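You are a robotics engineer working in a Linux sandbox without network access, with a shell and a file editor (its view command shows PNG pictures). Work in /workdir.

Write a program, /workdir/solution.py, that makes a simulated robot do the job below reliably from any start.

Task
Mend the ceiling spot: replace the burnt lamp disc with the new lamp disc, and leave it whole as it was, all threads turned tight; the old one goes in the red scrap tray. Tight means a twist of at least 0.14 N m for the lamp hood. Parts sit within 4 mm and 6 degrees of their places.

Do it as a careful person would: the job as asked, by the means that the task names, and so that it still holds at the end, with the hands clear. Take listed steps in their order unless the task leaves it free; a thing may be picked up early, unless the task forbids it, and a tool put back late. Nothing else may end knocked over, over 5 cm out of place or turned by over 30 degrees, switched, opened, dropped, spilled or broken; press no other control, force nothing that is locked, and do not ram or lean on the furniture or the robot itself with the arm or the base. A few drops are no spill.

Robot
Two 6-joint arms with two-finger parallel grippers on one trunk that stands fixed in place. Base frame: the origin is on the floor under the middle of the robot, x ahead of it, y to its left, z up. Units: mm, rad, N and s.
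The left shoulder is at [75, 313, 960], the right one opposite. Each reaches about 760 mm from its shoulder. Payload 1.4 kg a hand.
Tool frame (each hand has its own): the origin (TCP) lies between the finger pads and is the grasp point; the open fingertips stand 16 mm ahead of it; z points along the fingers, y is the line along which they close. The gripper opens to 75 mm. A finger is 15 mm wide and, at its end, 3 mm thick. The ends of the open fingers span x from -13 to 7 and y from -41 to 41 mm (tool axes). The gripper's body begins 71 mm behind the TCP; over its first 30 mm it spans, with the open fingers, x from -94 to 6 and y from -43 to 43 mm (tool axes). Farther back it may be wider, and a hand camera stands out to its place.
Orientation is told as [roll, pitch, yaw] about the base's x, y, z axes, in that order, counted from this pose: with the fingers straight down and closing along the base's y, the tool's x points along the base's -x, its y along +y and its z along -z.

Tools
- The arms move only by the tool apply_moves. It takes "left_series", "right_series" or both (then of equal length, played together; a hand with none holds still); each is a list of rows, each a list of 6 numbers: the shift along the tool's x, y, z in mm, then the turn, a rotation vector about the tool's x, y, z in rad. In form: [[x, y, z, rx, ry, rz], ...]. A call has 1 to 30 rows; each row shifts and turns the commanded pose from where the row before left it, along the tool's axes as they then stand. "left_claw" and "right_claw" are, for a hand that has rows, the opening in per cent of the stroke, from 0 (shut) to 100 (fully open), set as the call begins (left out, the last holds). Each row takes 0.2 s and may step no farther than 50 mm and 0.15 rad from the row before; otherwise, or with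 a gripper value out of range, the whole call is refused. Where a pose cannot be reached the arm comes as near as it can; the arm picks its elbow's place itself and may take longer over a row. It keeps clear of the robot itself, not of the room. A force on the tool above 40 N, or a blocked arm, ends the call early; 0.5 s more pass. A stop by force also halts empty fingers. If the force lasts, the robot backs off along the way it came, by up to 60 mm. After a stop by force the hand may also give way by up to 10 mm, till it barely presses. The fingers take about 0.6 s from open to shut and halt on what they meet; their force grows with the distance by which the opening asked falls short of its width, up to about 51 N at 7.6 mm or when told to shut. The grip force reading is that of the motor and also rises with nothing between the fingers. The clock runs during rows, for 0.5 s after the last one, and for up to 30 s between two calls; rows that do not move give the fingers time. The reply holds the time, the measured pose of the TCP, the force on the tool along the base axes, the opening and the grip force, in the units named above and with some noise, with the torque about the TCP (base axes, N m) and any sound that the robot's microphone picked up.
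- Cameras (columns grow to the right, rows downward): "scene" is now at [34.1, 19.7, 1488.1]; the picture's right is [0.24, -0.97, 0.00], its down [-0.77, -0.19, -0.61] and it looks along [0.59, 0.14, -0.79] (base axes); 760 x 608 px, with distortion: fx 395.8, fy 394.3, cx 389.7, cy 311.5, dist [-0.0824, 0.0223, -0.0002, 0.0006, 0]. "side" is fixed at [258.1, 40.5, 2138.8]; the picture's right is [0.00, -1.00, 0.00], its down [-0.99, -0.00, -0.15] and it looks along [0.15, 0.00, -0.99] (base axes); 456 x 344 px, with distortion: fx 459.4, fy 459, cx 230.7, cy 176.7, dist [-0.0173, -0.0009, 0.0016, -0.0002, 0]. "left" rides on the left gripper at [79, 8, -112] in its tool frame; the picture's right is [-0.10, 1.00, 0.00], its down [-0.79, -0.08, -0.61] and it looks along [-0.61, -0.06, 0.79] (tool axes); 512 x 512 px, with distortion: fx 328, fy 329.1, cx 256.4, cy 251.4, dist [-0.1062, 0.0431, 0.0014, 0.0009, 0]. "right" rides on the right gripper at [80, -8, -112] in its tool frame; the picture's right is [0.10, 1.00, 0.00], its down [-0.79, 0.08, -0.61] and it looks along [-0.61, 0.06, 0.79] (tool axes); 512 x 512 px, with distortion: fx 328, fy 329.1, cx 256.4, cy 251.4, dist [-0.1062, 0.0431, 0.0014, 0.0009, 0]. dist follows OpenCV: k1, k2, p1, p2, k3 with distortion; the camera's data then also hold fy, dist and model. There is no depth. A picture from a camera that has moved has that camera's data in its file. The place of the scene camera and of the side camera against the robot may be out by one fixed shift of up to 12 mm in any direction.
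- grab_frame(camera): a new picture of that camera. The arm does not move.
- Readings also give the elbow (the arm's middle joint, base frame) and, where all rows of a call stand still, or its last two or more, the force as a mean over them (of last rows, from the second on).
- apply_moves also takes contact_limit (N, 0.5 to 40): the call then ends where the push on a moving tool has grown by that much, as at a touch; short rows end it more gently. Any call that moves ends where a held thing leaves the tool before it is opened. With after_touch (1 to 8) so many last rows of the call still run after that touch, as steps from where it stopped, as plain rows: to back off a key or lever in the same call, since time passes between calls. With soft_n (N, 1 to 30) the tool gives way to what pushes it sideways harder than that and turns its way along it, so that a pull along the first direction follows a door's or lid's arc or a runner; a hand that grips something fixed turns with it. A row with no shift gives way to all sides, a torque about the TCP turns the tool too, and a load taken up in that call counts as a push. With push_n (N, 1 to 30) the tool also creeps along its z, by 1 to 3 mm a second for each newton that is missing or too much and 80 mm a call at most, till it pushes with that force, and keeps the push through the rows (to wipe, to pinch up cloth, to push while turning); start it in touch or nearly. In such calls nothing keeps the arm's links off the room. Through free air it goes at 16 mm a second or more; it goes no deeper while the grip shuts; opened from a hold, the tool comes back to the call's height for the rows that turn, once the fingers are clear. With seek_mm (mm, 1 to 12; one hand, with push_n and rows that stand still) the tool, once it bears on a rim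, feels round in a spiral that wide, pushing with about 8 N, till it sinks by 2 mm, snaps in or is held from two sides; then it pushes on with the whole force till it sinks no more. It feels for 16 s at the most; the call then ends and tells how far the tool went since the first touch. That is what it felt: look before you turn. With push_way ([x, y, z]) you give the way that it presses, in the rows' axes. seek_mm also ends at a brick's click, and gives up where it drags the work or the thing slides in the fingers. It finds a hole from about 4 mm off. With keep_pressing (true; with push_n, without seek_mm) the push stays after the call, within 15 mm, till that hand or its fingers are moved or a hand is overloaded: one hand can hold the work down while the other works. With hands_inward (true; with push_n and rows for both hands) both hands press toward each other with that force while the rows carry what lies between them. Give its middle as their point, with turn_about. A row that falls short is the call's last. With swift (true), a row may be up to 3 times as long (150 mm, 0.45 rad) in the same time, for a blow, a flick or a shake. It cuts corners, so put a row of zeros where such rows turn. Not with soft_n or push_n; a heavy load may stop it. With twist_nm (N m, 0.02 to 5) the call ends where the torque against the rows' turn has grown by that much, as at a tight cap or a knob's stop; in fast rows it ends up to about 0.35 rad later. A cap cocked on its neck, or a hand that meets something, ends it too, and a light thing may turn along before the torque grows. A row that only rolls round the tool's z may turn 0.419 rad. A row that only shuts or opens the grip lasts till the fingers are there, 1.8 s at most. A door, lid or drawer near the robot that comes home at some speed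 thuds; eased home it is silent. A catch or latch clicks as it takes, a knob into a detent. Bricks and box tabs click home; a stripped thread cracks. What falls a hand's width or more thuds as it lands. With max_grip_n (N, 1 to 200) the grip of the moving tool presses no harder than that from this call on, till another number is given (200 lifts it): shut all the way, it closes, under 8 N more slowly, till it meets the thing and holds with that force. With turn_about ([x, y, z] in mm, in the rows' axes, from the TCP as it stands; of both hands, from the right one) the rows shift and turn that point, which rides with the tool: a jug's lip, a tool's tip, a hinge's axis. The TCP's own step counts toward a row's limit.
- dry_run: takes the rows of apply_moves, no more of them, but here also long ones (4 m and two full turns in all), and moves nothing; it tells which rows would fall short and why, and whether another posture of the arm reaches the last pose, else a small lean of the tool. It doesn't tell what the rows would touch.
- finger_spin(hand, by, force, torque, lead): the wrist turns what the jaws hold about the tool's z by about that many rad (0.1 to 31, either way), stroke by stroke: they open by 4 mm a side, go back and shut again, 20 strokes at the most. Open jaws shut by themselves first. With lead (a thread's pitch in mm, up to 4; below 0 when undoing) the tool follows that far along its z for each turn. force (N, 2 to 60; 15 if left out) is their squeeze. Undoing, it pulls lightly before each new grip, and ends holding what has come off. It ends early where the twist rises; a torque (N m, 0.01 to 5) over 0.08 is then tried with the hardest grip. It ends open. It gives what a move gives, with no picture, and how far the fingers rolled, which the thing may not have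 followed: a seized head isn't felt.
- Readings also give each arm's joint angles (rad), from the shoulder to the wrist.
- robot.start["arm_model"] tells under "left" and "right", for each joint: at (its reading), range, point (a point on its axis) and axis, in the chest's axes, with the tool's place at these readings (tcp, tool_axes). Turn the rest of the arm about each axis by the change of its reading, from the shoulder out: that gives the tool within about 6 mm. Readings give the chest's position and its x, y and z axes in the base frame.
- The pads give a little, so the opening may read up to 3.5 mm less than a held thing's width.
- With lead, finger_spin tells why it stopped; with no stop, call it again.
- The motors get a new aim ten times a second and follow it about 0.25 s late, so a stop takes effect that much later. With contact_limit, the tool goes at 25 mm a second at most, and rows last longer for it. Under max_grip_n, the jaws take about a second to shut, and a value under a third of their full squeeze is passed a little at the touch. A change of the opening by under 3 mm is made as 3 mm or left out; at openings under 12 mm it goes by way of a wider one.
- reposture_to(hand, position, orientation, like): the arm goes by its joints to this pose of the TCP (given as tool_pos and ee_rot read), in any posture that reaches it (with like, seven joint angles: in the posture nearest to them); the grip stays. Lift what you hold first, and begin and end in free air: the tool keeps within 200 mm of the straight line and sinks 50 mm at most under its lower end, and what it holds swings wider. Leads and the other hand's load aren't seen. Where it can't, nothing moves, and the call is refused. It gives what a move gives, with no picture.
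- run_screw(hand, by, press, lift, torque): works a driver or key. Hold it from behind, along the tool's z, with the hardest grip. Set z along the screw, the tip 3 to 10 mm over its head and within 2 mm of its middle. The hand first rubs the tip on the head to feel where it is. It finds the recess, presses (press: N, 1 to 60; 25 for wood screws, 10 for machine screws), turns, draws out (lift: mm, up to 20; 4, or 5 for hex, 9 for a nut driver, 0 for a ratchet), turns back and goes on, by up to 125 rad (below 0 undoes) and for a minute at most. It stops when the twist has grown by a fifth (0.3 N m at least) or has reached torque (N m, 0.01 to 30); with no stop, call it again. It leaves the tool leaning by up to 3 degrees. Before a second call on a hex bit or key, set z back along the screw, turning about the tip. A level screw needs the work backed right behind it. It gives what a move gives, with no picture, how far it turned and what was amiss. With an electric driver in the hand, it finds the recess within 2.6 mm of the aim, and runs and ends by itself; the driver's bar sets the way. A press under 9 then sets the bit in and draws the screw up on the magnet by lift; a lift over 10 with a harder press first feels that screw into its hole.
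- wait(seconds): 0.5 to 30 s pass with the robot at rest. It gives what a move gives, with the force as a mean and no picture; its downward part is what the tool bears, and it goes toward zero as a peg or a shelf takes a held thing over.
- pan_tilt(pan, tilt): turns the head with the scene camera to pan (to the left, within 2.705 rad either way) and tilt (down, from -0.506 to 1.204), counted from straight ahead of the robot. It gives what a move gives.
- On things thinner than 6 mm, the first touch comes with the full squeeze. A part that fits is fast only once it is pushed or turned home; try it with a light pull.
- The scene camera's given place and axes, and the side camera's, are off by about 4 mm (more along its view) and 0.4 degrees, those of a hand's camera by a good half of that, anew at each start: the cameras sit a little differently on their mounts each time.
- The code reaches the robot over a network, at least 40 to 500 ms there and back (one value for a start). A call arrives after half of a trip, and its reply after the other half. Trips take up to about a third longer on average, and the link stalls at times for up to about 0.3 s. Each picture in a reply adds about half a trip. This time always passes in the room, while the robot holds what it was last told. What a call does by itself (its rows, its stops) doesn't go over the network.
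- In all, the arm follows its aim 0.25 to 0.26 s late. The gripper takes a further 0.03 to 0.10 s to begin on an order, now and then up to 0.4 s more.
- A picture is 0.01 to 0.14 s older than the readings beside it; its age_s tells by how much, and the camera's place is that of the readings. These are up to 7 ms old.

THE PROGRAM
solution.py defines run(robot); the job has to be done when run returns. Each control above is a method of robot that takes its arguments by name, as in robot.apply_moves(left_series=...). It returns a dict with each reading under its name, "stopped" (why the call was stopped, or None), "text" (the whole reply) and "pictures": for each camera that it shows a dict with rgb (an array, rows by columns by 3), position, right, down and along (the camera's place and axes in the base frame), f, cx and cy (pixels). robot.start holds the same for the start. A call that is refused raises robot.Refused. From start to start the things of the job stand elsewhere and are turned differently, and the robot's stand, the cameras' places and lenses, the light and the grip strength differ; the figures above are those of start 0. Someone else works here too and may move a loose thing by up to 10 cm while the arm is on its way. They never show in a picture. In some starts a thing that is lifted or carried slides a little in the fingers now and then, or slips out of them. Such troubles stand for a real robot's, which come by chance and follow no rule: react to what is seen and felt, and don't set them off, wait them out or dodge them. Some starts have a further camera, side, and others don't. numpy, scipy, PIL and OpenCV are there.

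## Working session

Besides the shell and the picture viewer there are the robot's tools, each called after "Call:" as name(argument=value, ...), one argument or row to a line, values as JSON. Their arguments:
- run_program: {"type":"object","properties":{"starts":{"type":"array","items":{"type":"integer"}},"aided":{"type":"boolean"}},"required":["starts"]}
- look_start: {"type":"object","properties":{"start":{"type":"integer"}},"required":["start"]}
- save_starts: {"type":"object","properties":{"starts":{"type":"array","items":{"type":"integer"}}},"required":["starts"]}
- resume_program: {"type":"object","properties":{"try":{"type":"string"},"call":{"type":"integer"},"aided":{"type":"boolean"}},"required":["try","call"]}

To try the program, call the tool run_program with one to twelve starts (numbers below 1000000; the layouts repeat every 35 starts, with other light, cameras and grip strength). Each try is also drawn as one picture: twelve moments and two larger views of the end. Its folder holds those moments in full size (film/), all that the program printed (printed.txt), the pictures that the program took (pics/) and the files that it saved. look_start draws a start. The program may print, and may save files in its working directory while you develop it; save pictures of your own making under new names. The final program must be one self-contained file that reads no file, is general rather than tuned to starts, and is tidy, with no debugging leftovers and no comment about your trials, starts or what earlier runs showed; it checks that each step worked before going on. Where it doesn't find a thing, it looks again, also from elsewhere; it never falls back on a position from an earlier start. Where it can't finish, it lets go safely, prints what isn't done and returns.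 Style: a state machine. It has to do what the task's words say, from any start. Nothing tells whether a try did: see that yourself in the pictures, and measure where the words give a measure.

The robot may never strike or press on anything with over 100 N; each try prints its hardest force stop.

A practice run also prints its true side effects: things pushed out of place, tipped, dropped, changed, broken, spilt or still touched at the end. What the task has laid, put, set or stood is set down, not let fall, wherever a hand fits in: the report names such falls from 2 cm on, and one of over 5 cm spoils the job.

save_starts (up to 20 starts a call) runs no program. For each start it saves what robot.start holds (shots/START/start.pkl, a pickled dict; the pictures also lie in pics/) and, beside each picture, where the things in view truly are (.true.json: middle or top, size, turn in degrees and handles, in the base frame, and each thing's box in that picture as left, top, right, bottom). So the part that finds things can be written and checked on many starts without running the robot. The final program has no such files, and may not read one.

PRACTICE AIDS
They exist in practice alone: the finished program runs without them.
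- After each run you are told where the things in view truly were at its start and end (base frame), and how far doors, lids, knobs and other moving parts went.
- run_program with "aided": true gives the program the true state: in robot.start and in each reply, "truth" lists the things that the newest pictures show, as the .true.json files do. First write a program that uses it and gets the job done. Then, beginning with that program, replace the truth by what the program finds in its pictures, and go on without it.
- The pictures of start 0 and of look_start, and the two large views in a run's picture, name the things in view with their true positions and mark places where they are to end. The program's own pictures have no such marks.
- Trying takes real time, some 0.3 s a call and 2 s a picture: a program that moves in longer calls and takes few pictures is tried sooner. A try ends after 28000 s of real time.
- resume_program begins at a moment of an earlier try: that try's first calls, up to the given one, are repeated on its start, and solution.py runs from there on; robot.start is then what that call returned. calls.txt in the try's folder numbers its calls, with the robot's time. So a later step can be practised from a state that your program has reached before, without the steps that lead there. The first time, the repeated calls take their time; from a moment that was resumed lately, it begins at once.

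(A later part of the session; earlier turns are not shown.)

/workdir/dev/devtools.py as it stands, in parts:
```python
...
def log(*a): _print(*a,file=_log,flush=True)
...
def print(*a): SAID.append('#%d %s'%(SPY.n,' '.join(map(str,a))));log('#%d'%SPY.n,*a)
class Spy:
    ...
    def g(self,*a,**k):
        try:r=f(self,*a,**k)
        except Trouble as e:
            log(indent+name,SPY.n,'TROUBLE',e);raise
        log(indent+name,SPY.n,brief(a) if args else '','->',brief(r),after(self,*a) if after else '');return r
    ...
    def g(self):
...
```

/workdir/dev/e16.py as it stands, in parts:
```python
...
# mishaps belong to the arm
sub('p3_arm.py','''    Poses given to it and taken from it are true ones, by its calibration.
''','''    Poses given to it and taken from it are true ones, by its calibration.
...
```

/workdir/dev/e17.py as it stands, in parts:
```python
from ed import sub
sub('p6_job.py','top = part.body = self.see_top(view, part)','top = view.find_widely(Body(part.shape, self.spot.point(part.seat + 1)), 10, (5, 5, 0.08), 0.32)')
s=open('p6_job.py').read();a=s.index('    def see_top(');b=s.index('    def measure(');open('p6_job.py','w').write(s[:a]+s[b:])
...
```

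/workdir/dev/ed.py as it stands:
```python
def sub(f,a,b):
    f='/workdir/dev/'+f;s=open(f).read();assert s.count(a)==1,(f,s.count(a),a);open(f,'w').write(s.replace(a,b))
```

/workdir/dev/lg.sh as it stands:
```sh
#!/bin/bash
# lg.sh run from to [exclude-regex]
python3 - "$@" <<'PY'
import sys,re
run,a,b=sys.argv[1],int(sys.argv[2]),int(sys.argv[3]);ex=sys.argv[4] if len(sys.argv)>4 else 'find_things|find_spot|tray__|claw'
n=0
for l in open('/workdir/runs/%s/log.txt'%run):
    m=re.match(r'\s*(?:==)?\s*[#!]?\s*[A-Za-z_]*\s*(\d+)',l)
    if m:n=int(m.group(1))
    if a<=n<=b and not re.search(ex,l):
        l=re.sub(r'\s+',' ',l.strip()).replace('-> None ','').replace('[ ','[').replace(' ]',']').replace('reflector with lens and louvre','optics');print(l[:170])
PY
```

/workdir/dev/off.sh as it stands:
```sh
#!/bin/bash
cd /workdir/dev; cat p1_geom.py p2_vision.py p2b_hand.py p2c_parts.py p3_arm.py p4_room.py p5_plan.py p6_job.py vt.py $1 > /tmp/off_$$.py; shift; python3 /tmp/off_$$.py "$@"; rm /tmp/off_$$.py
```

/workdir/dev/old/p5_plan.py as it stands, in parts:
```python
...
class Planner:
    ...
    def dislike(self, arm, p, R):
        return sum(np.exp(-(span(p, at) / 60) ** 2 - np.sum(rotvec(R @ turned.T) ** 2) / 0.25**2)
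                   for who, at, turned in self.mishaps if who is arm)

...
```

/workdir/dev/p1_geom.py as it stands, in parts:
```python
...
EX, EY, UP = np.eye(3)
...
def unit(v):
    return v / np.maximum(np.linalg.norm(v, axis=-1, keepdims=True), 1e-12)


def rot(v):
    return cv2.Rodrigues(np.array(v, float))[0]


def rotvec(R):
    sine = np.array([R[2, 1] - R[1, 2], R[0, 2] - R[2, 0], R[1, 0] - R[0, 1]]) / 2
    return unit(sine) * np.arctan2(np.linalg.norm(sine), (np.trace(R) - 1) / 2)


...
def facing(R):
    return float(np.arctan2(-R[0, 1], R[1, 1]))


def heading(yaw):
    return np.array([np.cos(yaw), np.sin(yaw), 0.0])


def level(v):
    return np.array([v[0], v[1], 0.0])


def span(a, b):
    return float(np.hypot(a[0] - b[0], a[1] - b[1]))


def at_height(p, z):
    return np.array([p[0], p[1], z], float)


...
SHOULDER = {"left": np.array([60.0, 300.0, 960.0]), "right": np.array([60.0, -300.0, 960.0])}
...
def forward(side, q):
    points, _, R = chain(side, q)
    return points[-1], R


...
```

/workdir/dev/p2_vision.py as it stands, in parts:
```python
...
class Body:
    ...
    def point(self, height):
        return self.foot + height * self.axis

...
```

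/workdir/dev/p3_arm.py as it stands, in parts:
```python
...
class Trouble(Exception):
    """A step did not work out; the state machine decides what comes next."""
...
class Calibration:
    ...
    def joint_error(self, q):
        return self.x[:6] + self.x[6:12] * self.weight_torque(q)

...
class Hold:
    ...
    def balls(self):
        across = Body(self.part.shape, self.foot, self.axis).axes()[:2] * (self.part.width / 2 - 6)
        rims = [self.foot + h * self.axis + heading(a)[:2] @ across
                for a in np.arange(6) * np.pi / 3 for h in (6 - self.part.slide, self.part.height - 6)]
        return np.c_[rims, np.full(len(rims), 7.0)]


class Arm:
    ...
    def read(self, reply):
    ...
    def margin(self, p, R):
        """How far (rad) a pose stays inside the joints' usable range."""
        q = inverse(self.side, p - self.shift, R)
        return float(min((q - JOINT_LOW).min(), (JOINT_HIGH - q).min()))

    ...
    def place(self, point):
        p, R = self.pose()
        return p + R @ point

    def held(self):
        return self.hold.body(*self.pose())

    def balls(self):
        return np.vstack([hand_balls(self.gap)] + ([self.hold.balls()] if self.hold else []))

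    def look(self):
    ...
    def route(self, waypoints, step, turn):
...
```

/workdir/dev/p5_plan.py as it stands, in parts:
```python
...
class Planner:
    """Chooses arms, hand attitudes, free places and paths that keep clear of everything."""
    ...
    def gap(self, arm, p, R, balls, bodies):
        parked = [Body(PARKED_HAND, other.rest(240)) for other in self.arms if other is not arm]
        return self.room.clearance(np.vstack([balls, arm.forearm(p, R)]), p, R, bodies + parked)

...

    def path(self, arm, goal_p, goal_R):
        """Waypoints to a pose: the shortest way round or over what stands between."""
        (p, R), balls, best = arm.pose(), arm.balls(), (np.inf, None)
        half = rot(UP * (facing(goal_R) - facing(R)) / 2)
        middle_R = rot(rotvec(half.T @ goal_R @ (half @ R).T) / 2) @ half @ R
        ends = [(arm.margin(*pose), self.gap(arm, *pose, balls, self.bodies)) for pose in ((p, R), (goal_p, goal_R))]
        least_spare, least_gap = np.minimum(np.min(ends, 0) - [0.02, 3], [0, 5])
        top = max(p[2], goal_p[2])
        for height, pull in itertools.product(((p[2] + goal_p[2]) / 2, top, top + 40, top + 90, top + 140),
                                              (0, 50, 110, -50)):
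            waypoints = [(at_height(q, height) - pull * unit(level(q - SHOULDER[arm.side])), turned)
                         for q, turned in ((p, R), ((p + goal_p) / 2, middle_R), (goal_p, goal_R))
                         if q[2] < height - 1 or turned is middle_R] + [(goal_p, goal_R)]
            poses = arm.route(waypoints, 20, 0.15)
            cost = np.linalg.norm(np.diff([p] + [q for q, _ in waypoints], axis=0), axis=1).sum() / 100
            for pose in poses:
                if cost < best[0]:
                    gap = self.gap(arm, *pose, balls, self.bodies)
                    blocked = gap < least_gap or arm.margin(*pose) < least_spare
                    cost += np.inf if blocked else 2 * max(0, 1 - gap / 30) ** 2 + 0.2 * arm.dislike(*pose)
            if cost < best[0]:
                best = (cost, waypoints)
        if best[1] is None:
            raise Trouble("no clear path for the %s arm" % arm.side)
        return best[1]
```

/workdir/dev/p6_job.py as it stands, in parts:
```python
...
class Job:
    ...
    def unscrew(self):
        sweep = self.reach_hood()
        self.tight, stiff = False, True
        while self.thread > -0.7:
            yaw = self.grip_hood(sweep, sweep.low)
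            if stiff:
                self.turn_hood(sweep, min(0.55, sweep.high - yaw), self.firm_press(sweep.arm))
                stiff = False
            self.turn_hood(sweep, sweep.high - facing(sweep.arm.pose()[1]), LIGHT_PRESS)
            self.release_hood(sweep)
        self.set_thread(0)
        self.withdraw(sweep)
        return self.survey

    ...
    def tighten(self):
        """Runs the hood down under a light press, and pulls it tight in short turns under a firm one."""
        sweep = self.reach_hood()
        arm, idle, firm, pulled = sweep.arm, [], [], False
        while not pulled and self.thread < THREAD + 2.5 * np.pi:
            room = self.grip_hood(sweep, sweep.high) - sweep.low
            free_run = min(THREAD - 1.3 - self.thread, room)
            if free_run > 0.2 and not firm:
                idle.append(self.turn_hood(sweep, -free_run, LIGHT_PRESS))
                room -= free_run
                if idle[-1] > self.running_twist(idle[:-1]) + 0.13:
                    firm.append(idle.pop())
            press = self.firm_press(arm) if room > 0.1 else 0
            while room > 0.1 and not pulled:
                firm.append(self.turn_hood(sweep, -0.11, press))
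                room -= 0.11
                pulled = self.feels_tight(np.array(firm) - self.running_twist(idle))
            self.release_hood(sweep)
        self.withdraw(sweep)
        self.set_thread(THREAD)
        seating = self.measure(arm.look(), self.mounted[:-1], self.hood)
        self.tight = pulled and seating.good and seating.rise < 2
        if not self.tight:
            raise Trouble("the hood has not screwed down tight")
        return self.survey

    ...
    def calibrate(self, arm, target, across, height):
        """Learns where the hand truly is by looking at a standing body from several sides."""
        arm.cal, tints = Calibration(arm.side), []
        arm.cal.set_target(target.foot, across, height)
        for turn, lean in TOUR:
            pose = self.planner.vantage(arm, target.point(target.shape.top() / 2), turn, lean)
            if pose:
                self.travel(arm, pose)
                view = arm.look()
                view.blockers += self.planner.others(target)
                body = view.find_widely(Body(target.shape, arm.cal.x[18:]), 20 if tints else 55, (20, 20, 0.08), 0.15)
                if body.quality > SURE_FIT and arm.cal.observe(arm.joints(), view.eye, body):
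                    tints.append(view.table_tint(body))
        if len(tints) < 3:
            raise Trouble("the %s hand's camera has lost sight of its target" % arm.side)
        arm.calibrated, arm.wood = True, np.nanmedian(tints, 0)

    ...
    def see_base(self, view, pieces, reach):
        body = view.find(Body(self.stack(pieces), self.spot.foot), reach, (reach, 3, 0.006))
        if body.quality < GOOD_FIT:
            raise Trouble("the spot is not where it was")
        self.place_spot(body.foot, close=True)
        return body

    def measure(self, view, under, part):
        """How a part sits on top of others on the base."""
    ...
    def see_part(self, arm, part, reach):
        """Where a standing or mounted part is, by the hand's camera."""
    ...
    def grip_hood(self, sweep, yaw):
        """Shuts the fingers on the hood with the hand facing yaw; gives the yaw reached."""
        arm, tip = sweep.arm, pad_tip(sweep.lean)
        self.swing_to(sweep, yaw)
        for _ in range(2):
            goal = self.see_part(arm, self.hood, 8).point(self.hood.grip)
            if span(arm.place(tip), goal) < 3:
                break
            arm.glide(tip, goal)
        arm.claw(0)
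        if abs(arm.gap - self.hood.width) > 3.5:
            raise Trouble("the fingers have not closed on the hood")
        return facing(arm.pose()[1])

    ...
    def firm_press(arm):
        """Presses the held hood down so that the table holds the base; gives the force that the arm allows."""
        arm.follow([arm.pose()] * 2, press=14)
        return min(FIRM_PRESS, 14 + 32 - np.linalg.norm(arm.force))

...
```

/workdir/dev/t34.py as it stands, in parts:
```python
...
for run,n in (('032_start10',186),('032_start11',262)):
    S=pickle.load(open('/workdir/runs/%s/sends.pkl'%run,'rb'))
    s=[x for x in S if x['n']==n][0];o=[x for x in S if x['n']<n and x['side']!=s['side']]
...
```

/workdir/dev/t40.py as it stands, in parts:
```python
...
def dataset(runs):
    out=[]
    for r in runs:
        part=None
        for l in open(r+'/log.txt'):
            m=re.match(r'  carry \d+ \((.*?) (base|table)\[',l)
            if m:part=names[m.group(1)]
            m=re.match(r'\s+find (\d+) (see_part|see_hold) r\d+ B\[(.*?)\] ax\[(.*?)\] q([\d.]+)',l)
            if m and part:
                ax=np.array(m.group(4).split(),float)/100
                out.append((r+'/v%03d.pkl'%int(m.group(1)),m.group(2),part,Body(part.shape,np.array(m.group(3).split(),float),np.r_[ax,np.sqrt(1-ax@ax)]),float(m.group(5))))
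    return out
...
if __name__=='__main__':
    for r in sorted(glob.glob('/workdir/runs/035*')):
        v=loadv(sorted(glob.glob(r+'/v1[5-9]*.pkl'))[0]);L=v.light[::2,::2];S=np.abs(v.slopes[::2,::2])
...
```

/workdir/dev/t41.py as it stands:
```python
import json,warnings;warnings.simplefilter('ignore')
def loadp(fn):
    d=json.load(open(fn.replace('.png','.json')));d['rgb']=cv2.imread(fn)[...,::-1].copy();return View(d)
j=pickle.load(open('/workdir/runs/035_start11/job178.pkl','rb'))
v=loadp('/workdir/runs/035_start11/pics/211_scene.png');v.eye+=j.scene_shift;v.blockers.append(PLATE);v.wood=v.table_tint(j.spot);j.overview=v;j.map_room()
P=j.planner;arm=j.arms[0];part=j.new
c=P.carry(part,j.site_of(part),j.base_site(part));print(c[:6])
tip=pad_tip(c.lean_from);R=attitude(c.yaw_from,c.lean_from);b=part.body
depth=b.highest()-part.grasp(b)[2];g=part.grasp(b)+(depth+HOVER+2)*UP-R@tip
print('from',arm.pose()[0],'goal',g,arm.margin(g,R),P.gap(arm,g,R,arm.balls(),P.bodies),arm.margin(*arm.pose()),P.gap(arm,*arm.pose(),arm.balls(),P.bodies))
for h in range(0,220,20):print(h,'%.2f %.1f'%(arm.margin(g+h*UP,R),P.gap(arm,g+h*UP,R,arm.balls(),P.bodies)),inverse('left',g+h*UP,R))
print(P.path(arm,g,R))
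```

View /workdir/runs/035_start11/pics/211_scene.png

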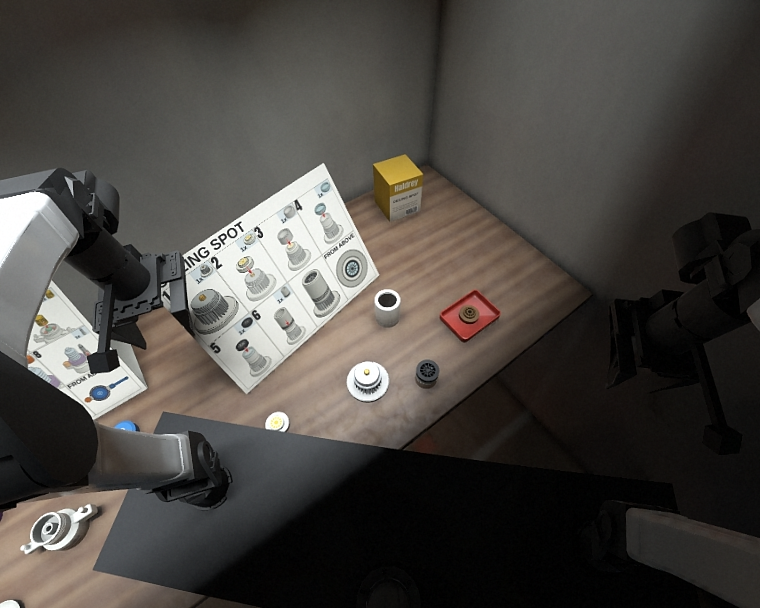

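```bash
cd /workdir/dev; sed -i '$d' t41.py; cat >> t41.py <<'E'
p,R0=arm.pose();goal_p,goal_R=g,R
half = rot(UP * (facing(goal_R) - facing(R0)) / 2)
middle_R = rot(rotvec(half.T @ goal_R @ (half @ R0).T) / 2) @ half @ R0
height=(p[2]+g[2])/2
for pull in (0,50,-50):
  waypoints = [(at_height(q, height) - pull * unit(level(q - SHOULDER[arm.side])), turned)
                         for q, turned in ((p, R0), ((p + goal_p) / 2, middle_R), (goal_p, goal_R))
                         if q[2] < height - 1 or turned is middle_R] + [(goal_p, goal_R)]
  print(pull)
  for pose in arm.route(waypoints,20,.15):print(pose[0],'%.2f %.1f'%(arm.margin(*pose),P.gap(arm,*pose,arm.balls(),P.bodies)))
E
./off.sh t41.py | tail -50
```

```text
[235.9  345.28 930.17] 0.33 26.9
[232.91 336.01 915.57] 0.38 11.3
[229.91 326.74 900.97] 0.42 -4.3
[224.66 310.52 900.97] 0.40 10.1
[219.42 294.3  900.97] 0.37 28.2
[214.17 278.08 900.97] 0.35 39.7
[208.93 261.86 900.97] 0.33 42.9
[208.93 261.86 883.94] 0.41 32.5
[208.93 261.86 866.9 ] 0.48 24.6
[208.93 261.86 849.87] 0.54 23.6
[208.93 261.86 832.83] 0.51 22.6
[208.93 261.86 815.8 ] 0.48 22.6
[208.93 261.86 798.77] 0.46 22.6
50
[242.09 382.54 990.4 ] 0.16 79.7
[233.29 373.46 977.63] 0.19 77.1
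[224.5  364.38 964.85] 0.22 63.7
[215.7  355.3  952.08] 0.24 50.2
[206.91 346.21 939.3 ] 0.28 36.7
[198.11 337.13 926.52] 0.31 23.0
[189.31 328.05 913.75] 0.34 14.0
[180.52 318.97 900.97] 0.37 -0.2
[173.84 304.07 900.97] 0.35 0.7
[167.17 289.17 900.97] 0.32 2.9
[160.49 274.27 900.97] 0.30 6.3
[168.56 272.2  883.94] 0.39 -0.7
[176.64 270.13 866.9 ] 0.46 -3.2
[184.71 268.06 849.87] 0.45 -0.9
[192.78 266.   832.83] 0.44 5.9
[200.86 263.93 815.8 ] 0.45 14.2
[208.93 261.86 798.77] 0.46 22.6
-50
[254.95 383.47 988.58] 0.17 70.9
[259.01 375.31 973.98] 0.21 71.5
[263.06 367.15 959.38] 0.25 57.9
[267.12 358.99 944.78] 0.30 42.5
[271.18 350.83 930.17] 0.34 26.9
[275.24 342.67 915.57] 0.38 11.3
[279.3  334.52 900.97] 0.43 -4.3
[274.91 317.51 900.97] 0.40 -5.9
[270.53 300.49 900.97] 0.38 -2.7
[266.14 283.48 900.97] 0.36 13.0
[261.75 266.47 900.97] 0.34 34.4
[257.37 249.46 900.97] 0.32 50.1
[249.29 251.53 883.94] 0.39 52.5
[241.22 253.59 866.9 ] 0.47 51.3
[233.15 255.66 849.87] 0.55 47.9
[225.07 257.73 832.83] 0.58 39.2
[217.   259.79 815.8 ] 0.52 30.9
[208.93 261.86 798.77] 0.46 22.6
```

```bash
cd /workdir/dev; mkdir -p old/c6; cp p*.py old/c6/; python3 - <<'E'
s=open('p5_plan.py').read()
i=s.index('    def path(self, arm, goal_p, goal_R):')
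s=s[:i]+'''    def path(self, arm, goal_p, goal_R):
        """Waypoints to a pose: the shortest way round or over what stands between."""
        (p, R), balls, best = arm.pose(), arm.balls(), (np.inf, None)
        ends = [(arm.margin(*pose), self.gap(arm, *pose, balls, self.bodies)) for pose in ((p, R), (goal_p, goal_R))]
        least_spare, least_gap = np.minimum(np.min(ends, 0) - [0.02, 3], [0, 5])
        for ways in (self.arches, self.detours):
            for waypoints in ways(arm, goal_p, goal_R):
                cost = np.linalg.norm(np.diff([p] + [q for q, _ in waypoints], axis=0), axis=1).sum() / 100
                for pose in arm.route(waypoints, 20, 0.15):
                    if cost < best[0]:
                        gap = self.gap(arm, *pose, balls, self.bodies) if arm.margin(*pose) >= least_spare else -np.inf
                        cost += np.inf if gap < least_gap else 2 * max(0, 1 - gap / 30) ** 2 + 0.2 * arm.dislike(*pose)
                if cost < best[0]:
                    best = (cost, waypoints)
            if best[1]:
                return best[1]
        arm.mishaps += 2 * [(goal_p, goal_R)]
        raise Trouble("no clear path for the %s arm" % arm.side)

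    @staticmethod
    def arches(arm, goal_p, goal_R):
        """Ways that go up, across and down, at several heights and drawn in toward the shoulder or not."""
        p, R = arm.pose()
        low, top = sorted((p[2], goal_p[2]))
        stations = ((p, R), ((p + goal_p) / 2, between(R, goal_R, 0.5)), (goal_p, goal_R))
        for height, pull in itertools.product(((low + top) / 2, (low + 3 * top) / 4, top, top + 40, top + 90, top + 140),
                                              (0, 50, 110, -50)):
            yield [(at_height(q, height) - pull * unit(level(q - SHOULDER[arm.side])), turned)
                   for k, (q, turned) in enumerate(stations) if q[2] < height - 1 or k == 1] + [(goal_p, goal_R)]

    @staticmethod
    def detours(arm, goal_p, goal_R):
        """Ways by three waypoints that are scattered round and over the straight line."""
        (p, R), chance = arm.pose(), np.random.default_rng(len(arm.mishaps))
        for _ in range(300):
            yield [(p + share * (goal_p - p) + level(chance.normal(0, scatter, 2)) + chance.uniform(0, 150) * UP,
                    between(R, goal_R, share) @ rot(EY * chance.normal(0, scatter / 250)))
                   for share, scatter in ((0, 20), (0.5, 60), (1, 20))] + [(goal_p, goal_R)]


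'''
open('p5_plan.py','w').write(s)
from ed import sub
sub('p1_geom.py','''def heading(yaw):''','''def between(R, end_R, share):
    """Tool axes part of the way from one attitude to another, never swinging round the back."""
    swing = facing(end_R) - facing(R)
    rest = rotvec(rot(-UP * swing) @ end_R @ R.T)
    return rot(UP * swing * share) @ rot(rest * share) @ R


def heading(yaw):''')
E
python3 - <<'E'
s=open('/workdir/dev/t41.py').read()
s=s[:s.index('p,R0=arm.pose()')]+'''
import time;t=time.time();print([w[0] for w in P.path(arm,g,R)],time.time()-t)
Planner.arches=staticmethod(lambda *a:[]);t=time.time();print([w[0] for w in P.path(arm,g,R)],time.time()-t)
'''
open('/workdir/dev/t41.py','w').write(s)
E
./off.sh t41.py | tail -2; ./lg.sh 035_start20 270 400 'claw|tray|search |find |glide' | head -90
```

```text
[array([279.3 , 334.52, 952.08]), array([257.37, 249.46, 952.08]), array([208.93, 261.86, 798.77])] 0.09442687034606934
[array([ 242.29,  374.73, 1046.63]), array([235.25, 349.07, 985.71]), array([224.61, 261.08, 852.51]), array([208.93, 261.86, 798.77])] 0.5303153991699219
T 270 base 486 79 769 y-74 t0 | new disc 486 79 801 y168 t0 | louvre 486 79 841 y-74 t0 | hood 486 79 820 y98 t0
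turn_hood 272 -> 0.05 yaw -1.76 by -2.60 press 10 F[-1. -0.7 10.4] turns 1.24
T 276 base 486 78 769 y-74 t0 | new disc 486 78 801 y167 t0 | hood 486 78 820 y-51 t0
turn_hood 278 -> 0.05 yaw -1.77 by -2.60 press 10 F[-3.5 1.4 9.5] turns 1.65
T 282 base 486 79 769 y-74 t0 | new disc 486 79 801 y167 t0 | louvre 486 79 841 y-75 t0 | hood 486 79 819 y160 t0
turn_hood 284 -> 0.06 yaw -1.77 by -2.60 press 10 F[-4.4 1.9 10.1] turns 2.06
T 288 frosted lens 486 79 830 y-75 t0 | hood 486 79 818 y10 t0
turn_hood 290 -> 0.03 yaw -1.77 by -2.60 press 10 F[-3.2 0.1 9.6] turns 2.48
T 294 base 486 79 769 y-75 t0 | new disc 486 79 801 y166 t0 | frosted lens 487 80 830 y-75 t0 | louvre 487 79 841 y-75 t0 | hood 486 79 818 y-138 t0
turn_hood 296 -> 0.08 yaw -1.15 by -1.98 press 10 F[-0.9 0.8 10.1] turns 2.79
turn_hood 298 -> 0.06 yaw -1.25 by -0.11 press 25 F[-1.3 0.1 25.2] turns 2.81
turn_hood 299 -> 0.06 yaw -1.34 by -0.11 press 25 F[-1.9 0.4 25.6] turns 2.82
turn_hood 300 -> 0.06 yaw -1.43 by -0.11 press 25 F[-3.5 0.3 25.4] turns 2.84
turn_hood 301 -> 0.05 yaw -1.53 by -0.11 press 25 F[-1.5 0.5 28.2] turns 2.85
turn_hood 302 -> 0.01 yaw -1.63 by -0.11 press 25 F[-3. 0.7 25.3] turns 2.87
T 306 new disc 486 80 801 y166 t0 | frosted lens 486 80 830 y-75 t0 | louvre 487 80 841 y-75 t0 | hood 486 79 817 y80 t0
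turn_hood 309 -> 0.05 yaw 0.72 by -0.11 press 25 F[2.2 -1.8 21.5] turns 2.88
turn_hood 310 -> 0.05 yaw 0.62 by -0.11 press 25 F[3.5 -2.3 22.9] turns 2.90
turn_hood 311 -> 0.07 yaw 0.52 by -0.11 press 25 F[2.8 -3.1 23.8] turns 2.92
turn_hood 312 -> 0.09 yaw 0.42 by -0.11 press 25 F[2.9 -3.3 22.8] turns 2.93
turn_hood 313 -> 0.16 yaw 0.32 by -0.11 press 25 F[1.8 -3.8 23.3] turns 2.95
turn_hood 314 -> 0.16 yaw 0.23 by -0.11 press 25 F[2.1 -3.4 22.6] turns 2.96
turn_hood 315 -> 0.12 yaw 0.13 by -0.11 press 25 F[1.4 -4.4 24.] turns 2.98
turn_hood 316 -> 0.20 yaw 0.04 by -0.11 press 25 F[-0.2 -4.9 23.8] turns 2.99
turn_hood 317 -> 0.18 yaw -0.06 by -0.11 press 25 F[-1.2 -3.4 23.1] turns 3.01
turn_hood 318 -> 0.18 yaw -0.15 by -0.11 press 25 F[-1.9 -4.1 22.7] turns 3.02
turn_hood 319 -> 0.21 yaw -0.24 by -0.11 press 25 F[-0.1 -4.6 22.6] turns 3.04
turn_hood 320 -> 0.24 yaw -0.33 by -0.11 press 25 F[-0.6 -2.3 22.3] turns 3.05
turn_hood 321 -> 0.27 yaw -0.42 by -0.11 press 25 F[-0.3 -3.5 22.2] turns 3.07
turn_hood 322 -> 0.27 yaw -0.51 by -0.11 press 25 F[0.9 -2.7 22.7] turns 3.08
T 327 base 464 82 769 y-106 t0 | new disc 464 82 801 y135 t0 | frosted lens 465 82 830 y-106 t0 | louvre 464 82 841 y-106 t0 | hood 464 82 817 y2 t0
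measure 327 ( (new d refle lens louvr) hood) -> e-50 rise -21.7 False B[480.7 80.4 774.3] ax[-1.2 0.3] q0.34 e-15
#327 Trouble in tighten: the hood has not screwed down tight
== recover 327 t=696
== put_aside 329 t=700
== survey 329 t=700
== inspect 332 t=705
measure 334 ( () new d) -> e76 rise -11.9 False B[456. 82.8 790.4] ax[-3.7 0.8] q0.38 e-3
measure 334 ( (new d) refle) -> e80 rise 13.8 False B[463.6 76.3 819.6] ax[-3.3 3.] q0.39 e-2
measure 334 ( (new d) refle+lens) -> e85 rise 13.1 False B[472.7 85.9 816.7] ax[0.5 -2.9] q0.41 e2
measure 334 ( (new d) refle+lens+louvr) -> e73 rise 3.7 False B[460.9 78.5 812.1] ax[-0.6 4.6] q0.34 e-10
measure 334 ( (new d refle) lens) -> e90 rise 12.4 False B[468.1 80.8 834.9] ax[6.1 -2.5] q0.55 e18
measure 334 ( (new d refle) lens+louvr) -> e87 rise 2.8 False B[466. 88.6 829.5] ax[-3.3 -3.2] q0.44 e6
measure 334 ( (new d refle lens) louvr) -> e85 rise 11.9 False B[463.5 76.7 846.2] ax[24.9 -1.9] q0.69 e16
measure 334 ( (new d refle lens louvr) hood) -> e133 rise 0.0 True B[464.7 82.6 783.8] ax[0.6 0.2] q0.76 e60
== survey 334 t=711
== tighten 337 t=720
sweep 337 (hood base[464. 83. 785.]) -> (0.10 left 0.26 -0.89 -1.79 0.81)
turn_hood 348 -> 0.47 yaw 0.75 by -0.11 press 25 F[1.6 -0.9 21.1] turns 3.01
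turn_hood 349 -> 0.44 yaw 0.68 by -0.11 press 25 F[1.1 -1.8 22.4] turns 3.02
T 354 base 463 81 769 y-115 t0 | new disc 463 81 801 y126 t0 | frosted lens 463 82 830 y-115 t0 | louvre 463 82 841 y-115 t0 | hood 463 81 817 y-7 t0
measure 354 ( (new d refle lens louvr) hood) -> e132 rise 0.2 True B[462.9 83.4 784.9] ax[0.1 -0.2] q0.68 e71
== survey 354 t=754
== finish 357 t=760
#357 end clock 760 pics 111 cpu 30
```

```bash
cd /workdir/dev; cat > t42.py <<'E'
import warnings,re;warnings.simplefilter('ignore')
for r in sorted(glob.glob('/workdir/runs/035*')+glob.glob('/workdir/runs/032*')):
    n=[int(l.split()[2]) for l in open(r+'/log.txt') if l.startswith('== tighten')]
    if not n:continue
    j=pickle.load(open(r+'/job%d.pkl'%n[0],'rb'));S=[s for s in pickle.load(open(r+'/sends.pkl','rb')) if s['n']>n[0]]
    ref=None;out=[]
    for s in S:
        arm=j.arms[s['side']=='right']
        p,R=forward(arm.side,s['m1']+arm.cal.joint_error(s['m1']));p=p+arm.shift
        if 'firm_press' in s['by']:ref=R.T@(j.spot.point(80)-p);out.append('|')
        elif 'turn_hood' in s['by'] and ref is not None:out.append('%.1f/%.2f'%(span(p+R@ref,j.spot.foot),s['T'][2]))
        elif 'claw' in s['by']:ref=None
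    print(r[14:],' '.join(out))
E
./off.sh t42.py
```

```text
032_start2 | 1.4/0.09 2.1/0.05 2.3/0.04 2.0/0.03 2.3/0.04 | 2.2/0.05 2.1/0.06 3.6/0.11 3.7/0.17 4.3/0.21 4.3/0.27 4.6/0.27 5.3/0.21 6.7/0.26
032_start4 | 2.9/0.04 2.9/0.02 2.8/0.01 2.6/0.06 2.4/0.03 | 2.4/0.06 1.5/0.04 2.2/0.06 3.6/0.12 3.6/0.16 3.7/0.22 3.6/0.24 3.8/0.32
032_start8 | 2.3/0.05 2.4/0.01 3.6/0.04 4.3/0.02 2.9/0.02 2.3/0.05 | 3.1/0.09 2.9/0.06 3.3/0.14 3.3/0.17 3.6/0.25 3.6/0.25 3.7/0.25 4.0/0.43
032_start9 | 2.4/0.05 2.6/0.02 2.0/-0.03 2.4/0.02 2.3/0.05 2.2/0.01 | 3.0/0.04 3.0/0.07 3.6/0.07 3.5/0.12 4.2/0.20 4.3/0.23 4.6/0.27 4.7/0.27 6.0/0.47
035_start10 | 4.9/0.08 5.0/0.07 5.5/0.07 4.8/0.00 5.3/0.07 | 3.3/0.08 3.5/0.08 3.9/0.08 4.4/0.10 4.5/0.18 4.5/0.21 5.0/0.29 5.1/0.29 5.5/0.42
035_start12 | 1.0/0.06 1.6/0.06 2.1/0.02 3.6/0.05 3.5/0.07 | 3.0/0.06 2.9/0.05 3.0/0.06 3.0/0.04 3.0/0.03 2.8/0.10 2.9/0.16 3.1/0.19 3.3/0.24 3.6/0.30 3.7/0.29 4.5/0.51
035_start13 | 1.2/0.03 1.7/0.05 2.3/0.06 2.5/0.06 2.3/0.08 | 1.5/0.03 1.3/0.07 1.5/0.06 1.5/0.12 2.8/0.16 2.7/0.22 2.9/0.26 2.8/0.29 2.8/0.47
035_start14 | 1.9/0.03 1.9/-0.02 0.9/0.02 3.6/0.03 3.3/0.09 | 2.8/0.08 3.7/0.07 3.8/0.06 3.9/0.04 3.7/0.05 3.3/0.09 3.2/0.14 3.1/0.18 3.0/0.27 2.9/0.28 2.9/0.46
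035_start15 | 1.9/0.04 2.9/0.07 2.6/0.06 2.5/0.02 3.2/0.05 | 1.9/0.05 2.7/0.05 3.2/0.07 3.3/0.13 3.4/0.18 3.4/0.20 3.3/0.25 3.6/0.27 4.1/0.45
035_start16 | 1.6/0.07 1.9/0.06 1.8/0.05 2.8/0.09 2.5/0.05 1.6/0.06 | 2.2/0.09 3.4/0.06 3.5/0.12 3.4/0.18 3.7/0.24 4.2/0.25 5.2/0.27 5.8/0.33
035_start17 | 5.4/0.04 5.7/0.03 5.6/0.03 5.8/0.08 5.8/0.02 | 3.8/0.05 4.0/0.05 4.3/0.01 4.3/0.09 4.4/0.18 4.9/0.19 5.1/0.28 6.3/0.30 6.6/0.35
035_start18 | 4.6/0.03 5.3/0.00 4.8/0.04 4.5/0.01 4.3/0.01 | 3.4/0.05 3.6/0.02 3.4/0.05 3.2/0.14 3.4/0.20 3.3/0.23 3.0/0.28 3.1/0.29
035_start19 | 3.8/0.06 3.7/0.02 2.6/0.03 1.9/0.07 1.5/0.02 1.3/0.01 | 3.5/0.06 3.6/0.11 3.7/0.09 4.2/0.10 4.4/0.13 4.2/0.18 4.2/0.19 4.3/0.32
035_start20 | 2.9/0.06 2.9/0.06 3.0/0.06 3.1/0.05 3.0/0.01 | 2.5/0.05 2.8/0.05 3.5/0.07 3.7/0.09 3.8/0.16 4.2/0.16 7.4/0.12 10.9/0.20 14.9/0.18 18.8/0.18 20.9/0.21 22.6/0.24 23.6/0.27 24.9/0.27 | 2.9/0.47 4.7/0.44
035_start30 | 4.1/0.00 4.3/0.04 4.5/0.02 4.5/0.06 4.1/0.03 | 3.1/0.05 3.2/0.05 3.7/0.07 4.0/0.11 4.1/0.16 4.1/0.24 4.0/0.30
```

```bash
cd /workdir/dev; python3 - <<'E'
from ed import sub
sub('p6_job.py','''            press = self.firm_press(arm) if room > 0.1 else 0
            while room > 0.1 and not pulled:
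''','''            press = self.firm_press(arm) if room > 0.1 else 0
            middle = arm.local(self.spot.point(self.hood.seat + self.hood.grip))
            while room > 0.1 and not pulled and span(arm.place(middle), self.spot.foot) < 8:
''')
sub('p6_job.py','''        seating = self.measure(arm.look(), self.mounted[:-1], self.hood)
        self.tight =''','''        view = arm.look()
        self.see_base(view, self.mounted, 22)
        seating = self.measure(view, self.mounted[:-1], self.hood)
        self.tight =''')
sub('p6_job.py','''            goal = self.see_part(arm, self.hood, 8).point(self.hood.grip)''','''            goal = self.see_part(arm, self.hood, 14).point(self.hood.grip)''')
sub('p3_arm.py','''    def held(self):''','''    def local(self, point):
        p, R = self.pose()
        return R.T @ (point - p)

    def held(self):''')
E
./lg.sh 035_start16 120 260 'claw|tray__|place_part|search |measure|find_' | head -90
```

```text
glide 121 touch_down z2.4 miss r-0.2 t-0.1 z2.6
== survey 123 t=242
T 126 reflector 419 259 752 y-35 t0 | frosted lens 419 259 766 y-36 t0 | louvre 419 259 777 y-36 t0
== take_off 126 t=246
carry 126 (burnt base[409. 137. 797.] tray[506. -39. 749.]) -> (0.76 left 0.40 -0.44 0.40 -0.45 tray[506. -39. 749.])
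find 128 see_base r22 B[409.3 136.9 745.4] ax[0. 0.4] q0.76 e134 d [-0. 0.3 0.5]
find 130 see_base r8 B[409.5 136.3 745.1] ax[0. 0.5] q0.80 e160 d [0.3 -0.7 0.2]
glide 131 approach z60.7 miss r-1.5 t1.4 z-1.3
find 132 see_base r8 B[409.6 136.3 745.] ax[0.2 0.4] q0.79 e154 d [0.1 0. 0.1]
T 134 base 416 135 769 y-55 t0 | burnt disc 416 135 801 y-54 t0
find 134 see_base r5 B[410.3 137.7 744.7] ax[-0.1 -0.2] q0.77 e133 d [0.7 1.4 -0.2]
T 136 burnt disc 417 134 811 y-56 t3
find 136 see_hold r10 B[412.3 136.6 806.] ax[-5.9 3.2] q0.84 e77 d [1.1 -0.7 -0.6]
see_hold 136 -> [0.79 0.15 19.5] [-32.15 -0.15 -94.69] gap 45.5
find 136 pick r8 B[410.3 137.9 744.9] ax[-0.8 0.1] q0.76 e99 d [-0. 0.2 -4.]
T 139 burnt disc 510 -42 801 y-58 t2 | carton 870 177 805 y-55 t0
find 139 see_hold r10 B[506.6 -39.4 800.] ax[-3.5 2.4] q0.73 e59 d [-1.1 0.6 1.3]
see_hold 139 -> [1.59 0.2 17.89] [-28.82 0.35 -95.76] gap 45.4
#139 Trouble in take_off: a pose is out of the left arm's reach
== recover 139 t=264
== put_aside 140 t=266
glide 145 touch_down z33.8 miss r-2.7 t0.7 z-1.8
glide 146 touch_down z24.8 miss r-2.5 t-0.7 z-2.9
glide 147 touch_down z15.8 miss r-3.3 t0.5 z-2.8
glide 148 touch_down z2.7 miss r-1.8 t0.3 z3.2
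== survey 150 t=284
T 153 burnt disc 233 567 749 y28 t0
== inspect 153 t=288
find 155 see_base r22 B[410. 138.1 745.6] ax[-0.1 0.] q0.82 e63 d [-0.3 0.3 0.7]
== survey 155 t=293
== scrap 158 t=304
carry 158 (burnt table[227. 572. 745.] tray[506. -40. 749.]) -> (0.87 left 0.55 0.62 0.55 -0.05 tray[506. -40. 749.])
find 160 see_part r22 B[220.6 572.3 747.1] ax[0.1 -0.2] q0.72 e66 d [-6.8 0.7 2.2]
find 162 see_part r8 B[219.3 573.6 745.9] ax[0.1 -0.1] q0.63 e46 d [-1.3 1.3 1.]
glide 163 approach z9.5 miss r-3.6 t0.1 z-1.2
find 164 see_part r8 B[221.7 574.4 744.2] ax[-0.2 -0.1] q0.63 e46 d [2.4 0.8 -0.7]
glide 166 approach z7.8 miss r-5.9 t-0.0 z-1.7
find 167 see_part r8 B[226.2 576.1 742.8] ax[0. 0.1] q0.56 e30 d [4.5 1.7 -2.1]
glide 169 approach z6.6 miss r-3.4 t0.0 z-0.4
find 170 see_part r8 B[219.4 572.8 745.2] ax[0.1 -0.3] q0.64 e54 d [-6.8 -3.3 0.3]
glide 172 approach z10.5 miss r-6.6 t-0.7 z-4.3
find 173 see_part r8 B[221.4 573.9 743.5] ax[-0.1 -0.2] q0.66 e52 d [2. 1.1 -1.4]
glide 175 approach z9.3 miss r-3.9 t0.2 z-1.8
find 176 see_part r8 B[220.3 573.7 744.7] ax[-0. -0.2] q0.61 e44 d [-1. -0.2 -0.2]
find 178 see_part r5 B[221. 573.6 744.4] ax[-0. 0.1] q0.67 e45 d [0.7 -0. -0.5]
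T 182 burnt disc 506 -46 800 y-11 t1
find 182 see_hold r10 B[505.9 -42.1 797.] ax[-1.7 0.2] q0.70 e50 d [1.7 0.1 -0.9]
see_hold 182 -> [5.92 -0.21 17.7] [-48.17 -2.98 -87.58] gap 45.5
glide 184 touch_down z6.4 miss r-0.1 t-1.4 z3.8
T 187 burnt disc 510 -42 753 y-11 t0
holds_disc 187 -> True
== survey 187 t=346
== put_on 190 t=352
carry 190 (new d table[282. 374. 745.] base[410. 138. 797.]) -> (0.14 left 0.26 0.92 0.26 -0.43 base[410. 138. 797.])
find 193 see_part r22 B[279.1 375.7 745.8] ax[-0.1 -0.1] q0.67 e51 d [-3.2 1.7 0.9]
find 195 see_part r8 B[279.1 375.3 745.9] ax[0. -0.1] q0.62 e48 d [-0.1 -0.4 1.]
glide 196 approach z9.5 miss r-2.4 t-0.8 z-1.6
find 197 see_part r8 B[279.1 375. 745.2] ax[-0. -0.1] q0.69 e65 d [0.1 -0.4 0.3]
T 199 new disc 288 372 749 y109 t0
find 199 see_part r5 B[279.3 376.3 744.5] ax[-0.1 -0.1] q0.64 e42 d [0.1 1.4 -0.4]
T 202 new disc 416 136 835 y32 t1
find 202 see_hold r10 B[411.4 138.2 830.] ax[-0.7 0.] q0.82 e71 d [1.7 -0.5 -1.]
see_hold 202 -> [-2.55 0.02 21.04] [-24.39 0.85 -96.98] gap 45.2
find 202 see_base r22 B[410.2 137.7 745.5] ax[-0.3 0.1] q0.73 e92 d [0.2 -0.4 0.6]
T 204 new disc 417 141 830 y32 t1
find 204 see_hold r10 B[412.6 143.3 824.8] ax[-0.3 -0.6] q0.83 e72 d [-0.1 0.1 -0.1]
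see_hold 204 -> [-2.45 0.03 21.18] [-24.38 0.83 -96.98] gap 45.2
find 204 see_base r8 B[410.5 137.9 745.1] ax[-0.2 0.2] q0.79 e104 d [0.3 0.1 0.2]
glide 205 slip_on z76.1 miss r0.4 t0.2 z0.9
T 206 new disc 417 139 822 y32 t0
find 206 see_hold r10 B[412.2 141.3 817.2] ax[-0.7 -0.2] q0.81 e70 d [-0.1 0.1 0.2]
see_hold 206 -> [-2.48 0.01 21.14] [-24.38 0.8 -96.98] gap 45.2
find 206 see_base r6 B[410.6 137.5 745.1] ax[-0.2 0.2] q0.79 e102 d [0.1 -0.4 0.2]
glide 207 slip_on z69.1 miss r0.9 t0.3 z-0.6
T 208 new disc 416 136 813 y31 t1
find 208 see_hold r10 B[411.2 138.4 808.6] ax[-0.4 -0.2] q0.84 e75 d [-0.4 0.5 0.2]
see_hold 208 -> [-2.36 0.06 21.3] [-24.36 0.79 -96.98] gap 45.2
find 208 see_base r6 B[410.1 137.5 745.2] ax[-0.2 0.2] q0.71 e80 d [-0.4 -0. 0.3]
glide 209 slip_on z65.7 miss r-0.9 t-0.2 z-1.3
T 210 new disc 414 136 809 y31 t1
find 210 see_hold r10 B[408.8 138.1 804.8] ax[-0.3 -0.3] q0.81 e70 d [-0.3 0.2 0.4]
see_hold 210 -> [-2.39 0.06 21.23] [-24.34 0.78 -96.99] gap 45.2
find 210 see_base r6 B[410.4 137.4 745.4] ax[-0.2 0.2] q0.74 e86 d [0.2 -0. 0.5]
glide 211 slip_on z55.9 miss r0.2 t-0.4 z0.5
T 212 new disc 415 135 801 y31 t0
find 212 see_hold r10 B[410.1 137.1 796.7] ax[-0.8 0.1] q0.77 e63 d [-0.1 0. 0.3]
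see_hold 212 -> [-2.44 0.03 21.12] [-24.31 0.77 -97.] gap 45.2
find 212 see_base r6 B[410.3 137.5 745.1] ax[-0.2 0.2] q0.77 e90 d [-0.1 0. 0.2]
slip_on 212 (left (0 0)) -> True foot [-0.01 -0.42 51.6] F[-0.7 1.4 3.]
== survey 215 t=381Exception ignored on flushing sys.stdout:
BrokenPipeError: [Errno 32] Broken pipe
```

```bash
cd /workdir/dev; grep -n "Trouble\|^==\|carry" ../runs/035_start17/log.txt | cut -c1-170 | head -50; ./lg.sh 035_start17 210 290 'claw|tray__|place_part|search |measure|find' | head -70
```

```text
1:== survey 0 t=0
7:== learn_arm 4 t=6
20:== survey 22 t=42
25:== unscrew 25 t=48
71:== survey 83 t=191
77:== take_off 86 t=196
78:  carry 86 (hood base[510. 102. 786.] None) -> (0.40 left 0.40 -0.41 0.40 -0.17 table[484. 228. 741.]) 
95:== survey 103 t=225
103:== take_off 106 t=230
104:  carry 106 (refle+lens+louvr base[510. 101. 805.] None) -> (0.67 left 0.26 -0.42 0.26 0.11 table[484. 348. 741.]) 
123:== survey 125 t=260
133:== take_off 128 t=264
134:  carry 128 (burnt base[510. 101. 793.] tray[ 625. -119.  745.]) -> (1.51 right 0.68 0.73 0.68 -0.09 tray[ 625. -119.  745.]) 
163:== survey 159 t=313
172:== put_on 162 t=319
173:  carry 162 (new d table[485. -21. 741.] base[511. 100. 793.]) -> (0.08 left 0.40 -0.65 0.40 -0.42 base[511. 100. 793.]) 
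226:== survey 191 t=355
233:== put_on 194 t=360
234:  carry 194 (refle+lens+louvr table[484. 344. 741.] base[511.  99. 805.]) -> (0.04 left 0.26 0.10 0.26 -0.42 base[511.  99. 805.]) 
370:#257 Trouble in put_on: the reflector with lens with louvre does not go on
371:== recover 257 t=434
372:== put_aside 258 t=436
380:== survey 267 t=454
386:== inspect 270 t=458
412:== survey 272 t=463
417:== search 275 t=472
426:== put_on 278 t=484
427:  carry 278 (refle+lens+louvr table[486. 526. 741.] base[511. 100. 805.]) -> (0.16 left 0.40 0.49 0.40 -0.02 base[511. 100. 805.]) 
474:== survey 306 t=522
479:== put_on 309 t=527
480:  carry 309 (hood table[483. 228. 741.] base[511. 100. 786.]) -> (0.16 left 0.40 -0.17 0.40 -0.02 base[511. 100. 786.]) 
541:== survey 339 t=564
544:== tighten 342 t=570
606:== survey 414 t=726
609:== finish 417 t=731
glide 210 slip_on z76.3 miss r1.1 t1.6 z-1.5
T 211 reflector 504 100 823 y-103 t5 | frosted lens 505 101 840 y-103 t1 | louvre 505 101 850 y-103 t1
see_hold 211 -> [2.98 1.32 20.63] [-11.77 -4.21 -99.22] gap 45.6
glide 212 slip_on z72.9 miss r-0.7 t0.9 z-3.0
T 213 new disc 501 100 801 y-85 t0 | reflector 502 100 818 y-103 t5 | frosted lens 502 101 835 y-103 t0 | louvre 503 101 845 y-103 t0
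see_hold 213 -> [3. 1.34 20.68] [-11.76 -4.2 -99.22] gap 45.6
glide 214 slip_on z62.8 miss r-0.2 t0.5 z6.5
T 215 new disc 502 100 802 y-85 t3 | reflector 503 100 818 y-103 t5 | frosted lens 503 100 835 y-103 t0
see_hold 215 -> [3.08 1.31 20.81] [-11.74 -4.23 -99.22] gap 45.6
glide 216 slip_on z60.4 miss r0.4 t1.3 z7.6
T 217 new disc 503 100 803 y-85 t5 | frosted lens 504 100 834 y-103 t1 | louvre 503 100 845 y-103 t1
see_hold 217 -> [3.12 1.35 20.94] [-11.69 -4.2 -99.23] gap 45.6
slip_on 217 (left (0 0)) -> False foot [1.17 0.95 67.06] F[0.5 0.4 8.]
T 220 new disc 501 100 801 y-84 t0 | reflector 504 104 840 y-102 t5 | frosted lens 504 105 857 y-102 t0 | louvre 504 105 868 y-102 t0
see_hold 220 -> [3.03 1.38 20.85] [-11.72 -4.17 -99.22] gap 45.6
glide 221 slip_on z83.7 miss r0.5 t0.9 z-1.5
T 222 reflector 505 102 829 y-102 t6 | frosted lens 505 102 845 y-102 t0 | louvre 505 103 856 y-102 t0
see_hold 222 -> [2.97 1.15 20.74] [-11.76 -4.36 -99.21] gap 45.6
glide 223 slip_on z78.0 miss r-1.5 t0.7 z-5.3
T 224 reflector 502 100 821 y-102 t6 | frosted lens 503 101 837 y-103 t1 | louvre 503 101 848 y-102 t1
see_hold 224 -> [3. 1.12 20.85] [-11.72 -4.4 -99.21] gap 45.6
glide 225 slip_on z73.1 miss r-0.7 t0.7 z-0.5
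T 226 reflector 502 100 820 y-103 t6 | frosted lens 503 100 837 y-103 t1 | louvre 503 100 847 y-102 t1
see_hold 226 -> [3.07 1.24 21.04] [-11.65 -4.29 -99.23] gap 45.6
glide 227 slip_on z63.4 miss r6.3 t-0.4 z9.4
T 228 reflector 509 95 823 y-103 t4 | frosted lens 509 96 839 y-103 t1 | louvre 508 96 850 y-102 t1
see_hold 228 -> [3.04 1.07 21.04] [-11.74 -4.44 -99.21] gap 45.6
glide 229 slip_on z59.3 miss r7.3 t-0.5 z13.2
T 230 reflector 508 95 823 y-103 t3 | frosted lens 508 96 839 y-103 t3 | louvre 507 97 850 y-102 t3
see_hold 230 -> [2.92 1.27 20.91] [-11.8 -4.25 -99.21] gap 45.6
slip_on 230 (left (0 0)) -> False foot [6.51 -3.51 71.89] F[2.3 0.1 8.3]
T 233 reflector 503 106 838 y-102 t5 | frosted lens 503 106 854 y-102 t0 | louvre 503 107 865 y-101 t0
see_hold 233 -> [3.03 1.25 21.11] [-11.71 -4.25 -99.22] gap 45.6
glide 234 slip_on z83.7 miss r3.2 t1.2 z6.5
T 235 reflector 506 102 838 y-102 t5 | frosted lens 507 102 854 y-102 t1 | louvre 506 103 865 y-102 t1
see_hold 235 -> [2.97 1.24 21.01] [-11.7 -4.24 -99.22] gap 45.6
glide 236 slip_on z77.3 miss r-2.4 t-0.5 z-1.6
T 237 reflector 499 100 824 y-103 t6 | frosted lens 499 100 841 y-103 t0 | louvre 499 101 851 y-102 t0
see_hold 237 -> [2.93 1.15 20.95] [-11.71 -4.31 -99.22] gap 45.6
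glide 238 slip_on z72.9 miss r1.0 t-0.5 z0.9
T 239 reflector 502 99 822 y-103 t5 | frosted lens 502 99 838 y-103 t0 | louvre 502 100 849 y-102 t0
see_hold 239 -> [3.01 1.18 21.13] [-11.64 -4.29 -99.23] gap 45.6
glide 240 slip_on z63.2 miss r1.6 t0.5 z5.0
T 241 new disc 502 99 802 y-84 t2 | reflector 503 99 818 y-103 t5 | frosted lens 503 100 834 y-103 t0 | louvre 503 100 845 y-102 t0
see_hold 241 -> [2.97 1.14 21.13] [-11.68 -4.3 -99.22] gap 45.6
glide 242 slip_on z59.9 miss r2.4 t0.9 z7.6
T 243 new disc 502 99 803 y-85 t4 | reflector 503 99 817 y-103 t4 | frosted lens 503 100 834 y-103 t1 | louvre 503 100 844 y-102 t1
see_hold 243 -> [2.96 1.18 21.06] [-11.64 -4.26 -99.23] gap 45.6
slip_on 243 (left (-1.20 0)) -> False foot [1.7 0.29 66.71] F[0.1 1.8 6.3]
T 246 new disc 502 100 801 y-85 t0 | reflector 503 104 841 y-102 t5 | frosted lens 503 104 857 y-102 t0 | louvre 503 105 868 y-101 t0
see_hold 246 -> [3.11 1.23 21.35] [-11.56 -4.22 -99.24] gap 45.6
glide 247 slip_on z84.1 miss r3.4 t0.4 z6.7
T 248 reflector 508 100 838 y-102 t5 | frosted lens 508 100 854 y-102 t1 | louvre 508 101 865 y-102 t1
see_hold 248 -> [3.01 1.33 21.32] [-11.67 -4.16 -99.23] gap 45.6
glide 249 slip_on z77.8 miss r-1.6 t0.6 z-3.0
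T 250 reflector 503 100 823 y-102 t5 | frosted lens 504 100 840 y-102 t0 | louvre 503 100 851 y-102 t0
see_hold 250 -> [2.86 1.19 21.08] [-11.75 -4.29 -99.21] gap 45.6
glide 251 slip_on z73.1 miss r0.5 t0.6 z-0.7
T 252 reflector 504 99 820 y-102 t6 | frosted lens 504 99 837 y-103 t0 | louvre 504 100 847 y-102 t0
see_hold 252 -> [3. 1.19 21.31] [-11.63 -4.3 -99.23] gap 45.6
glide 253 slip_on z63.5 miss r-1.1 t0.5 z6.6
T 254 new disc 502 99 801 y-85 t0 | reflector 503 99 819 y-102 t6 | frosted lens 504 99 836 y-103 t1 | louvre 504 100 846 y-102 t1
see_hold 254 -> [2.98 1.06 21.27] [-11.64 -4.41 -99.22] gap 45.6
glide 255 slip_on z60.8 miss r-0.8 t0.6 z7.4
T 256 new disc 502 99 801 y-85 t1 | reflector 503 99 818 y-102 t6 | frosted lens 504 99 835 y-103 t1 | louvre 504 99 845 y-102 t1
see_hold 256 -> [2.94 1.08 21.24] [-11.65 -4.41 -99.22] gap 45.6
slip_on 256 (left (1.20 0)) -> False foot [1.2 0.02 67.5] F[2.1 0.9 9.3]
#257 Trouble in put_on: the reflector with lens with louvre does not go on
== recover 257 t=434
== put_aside 258 t=436
```

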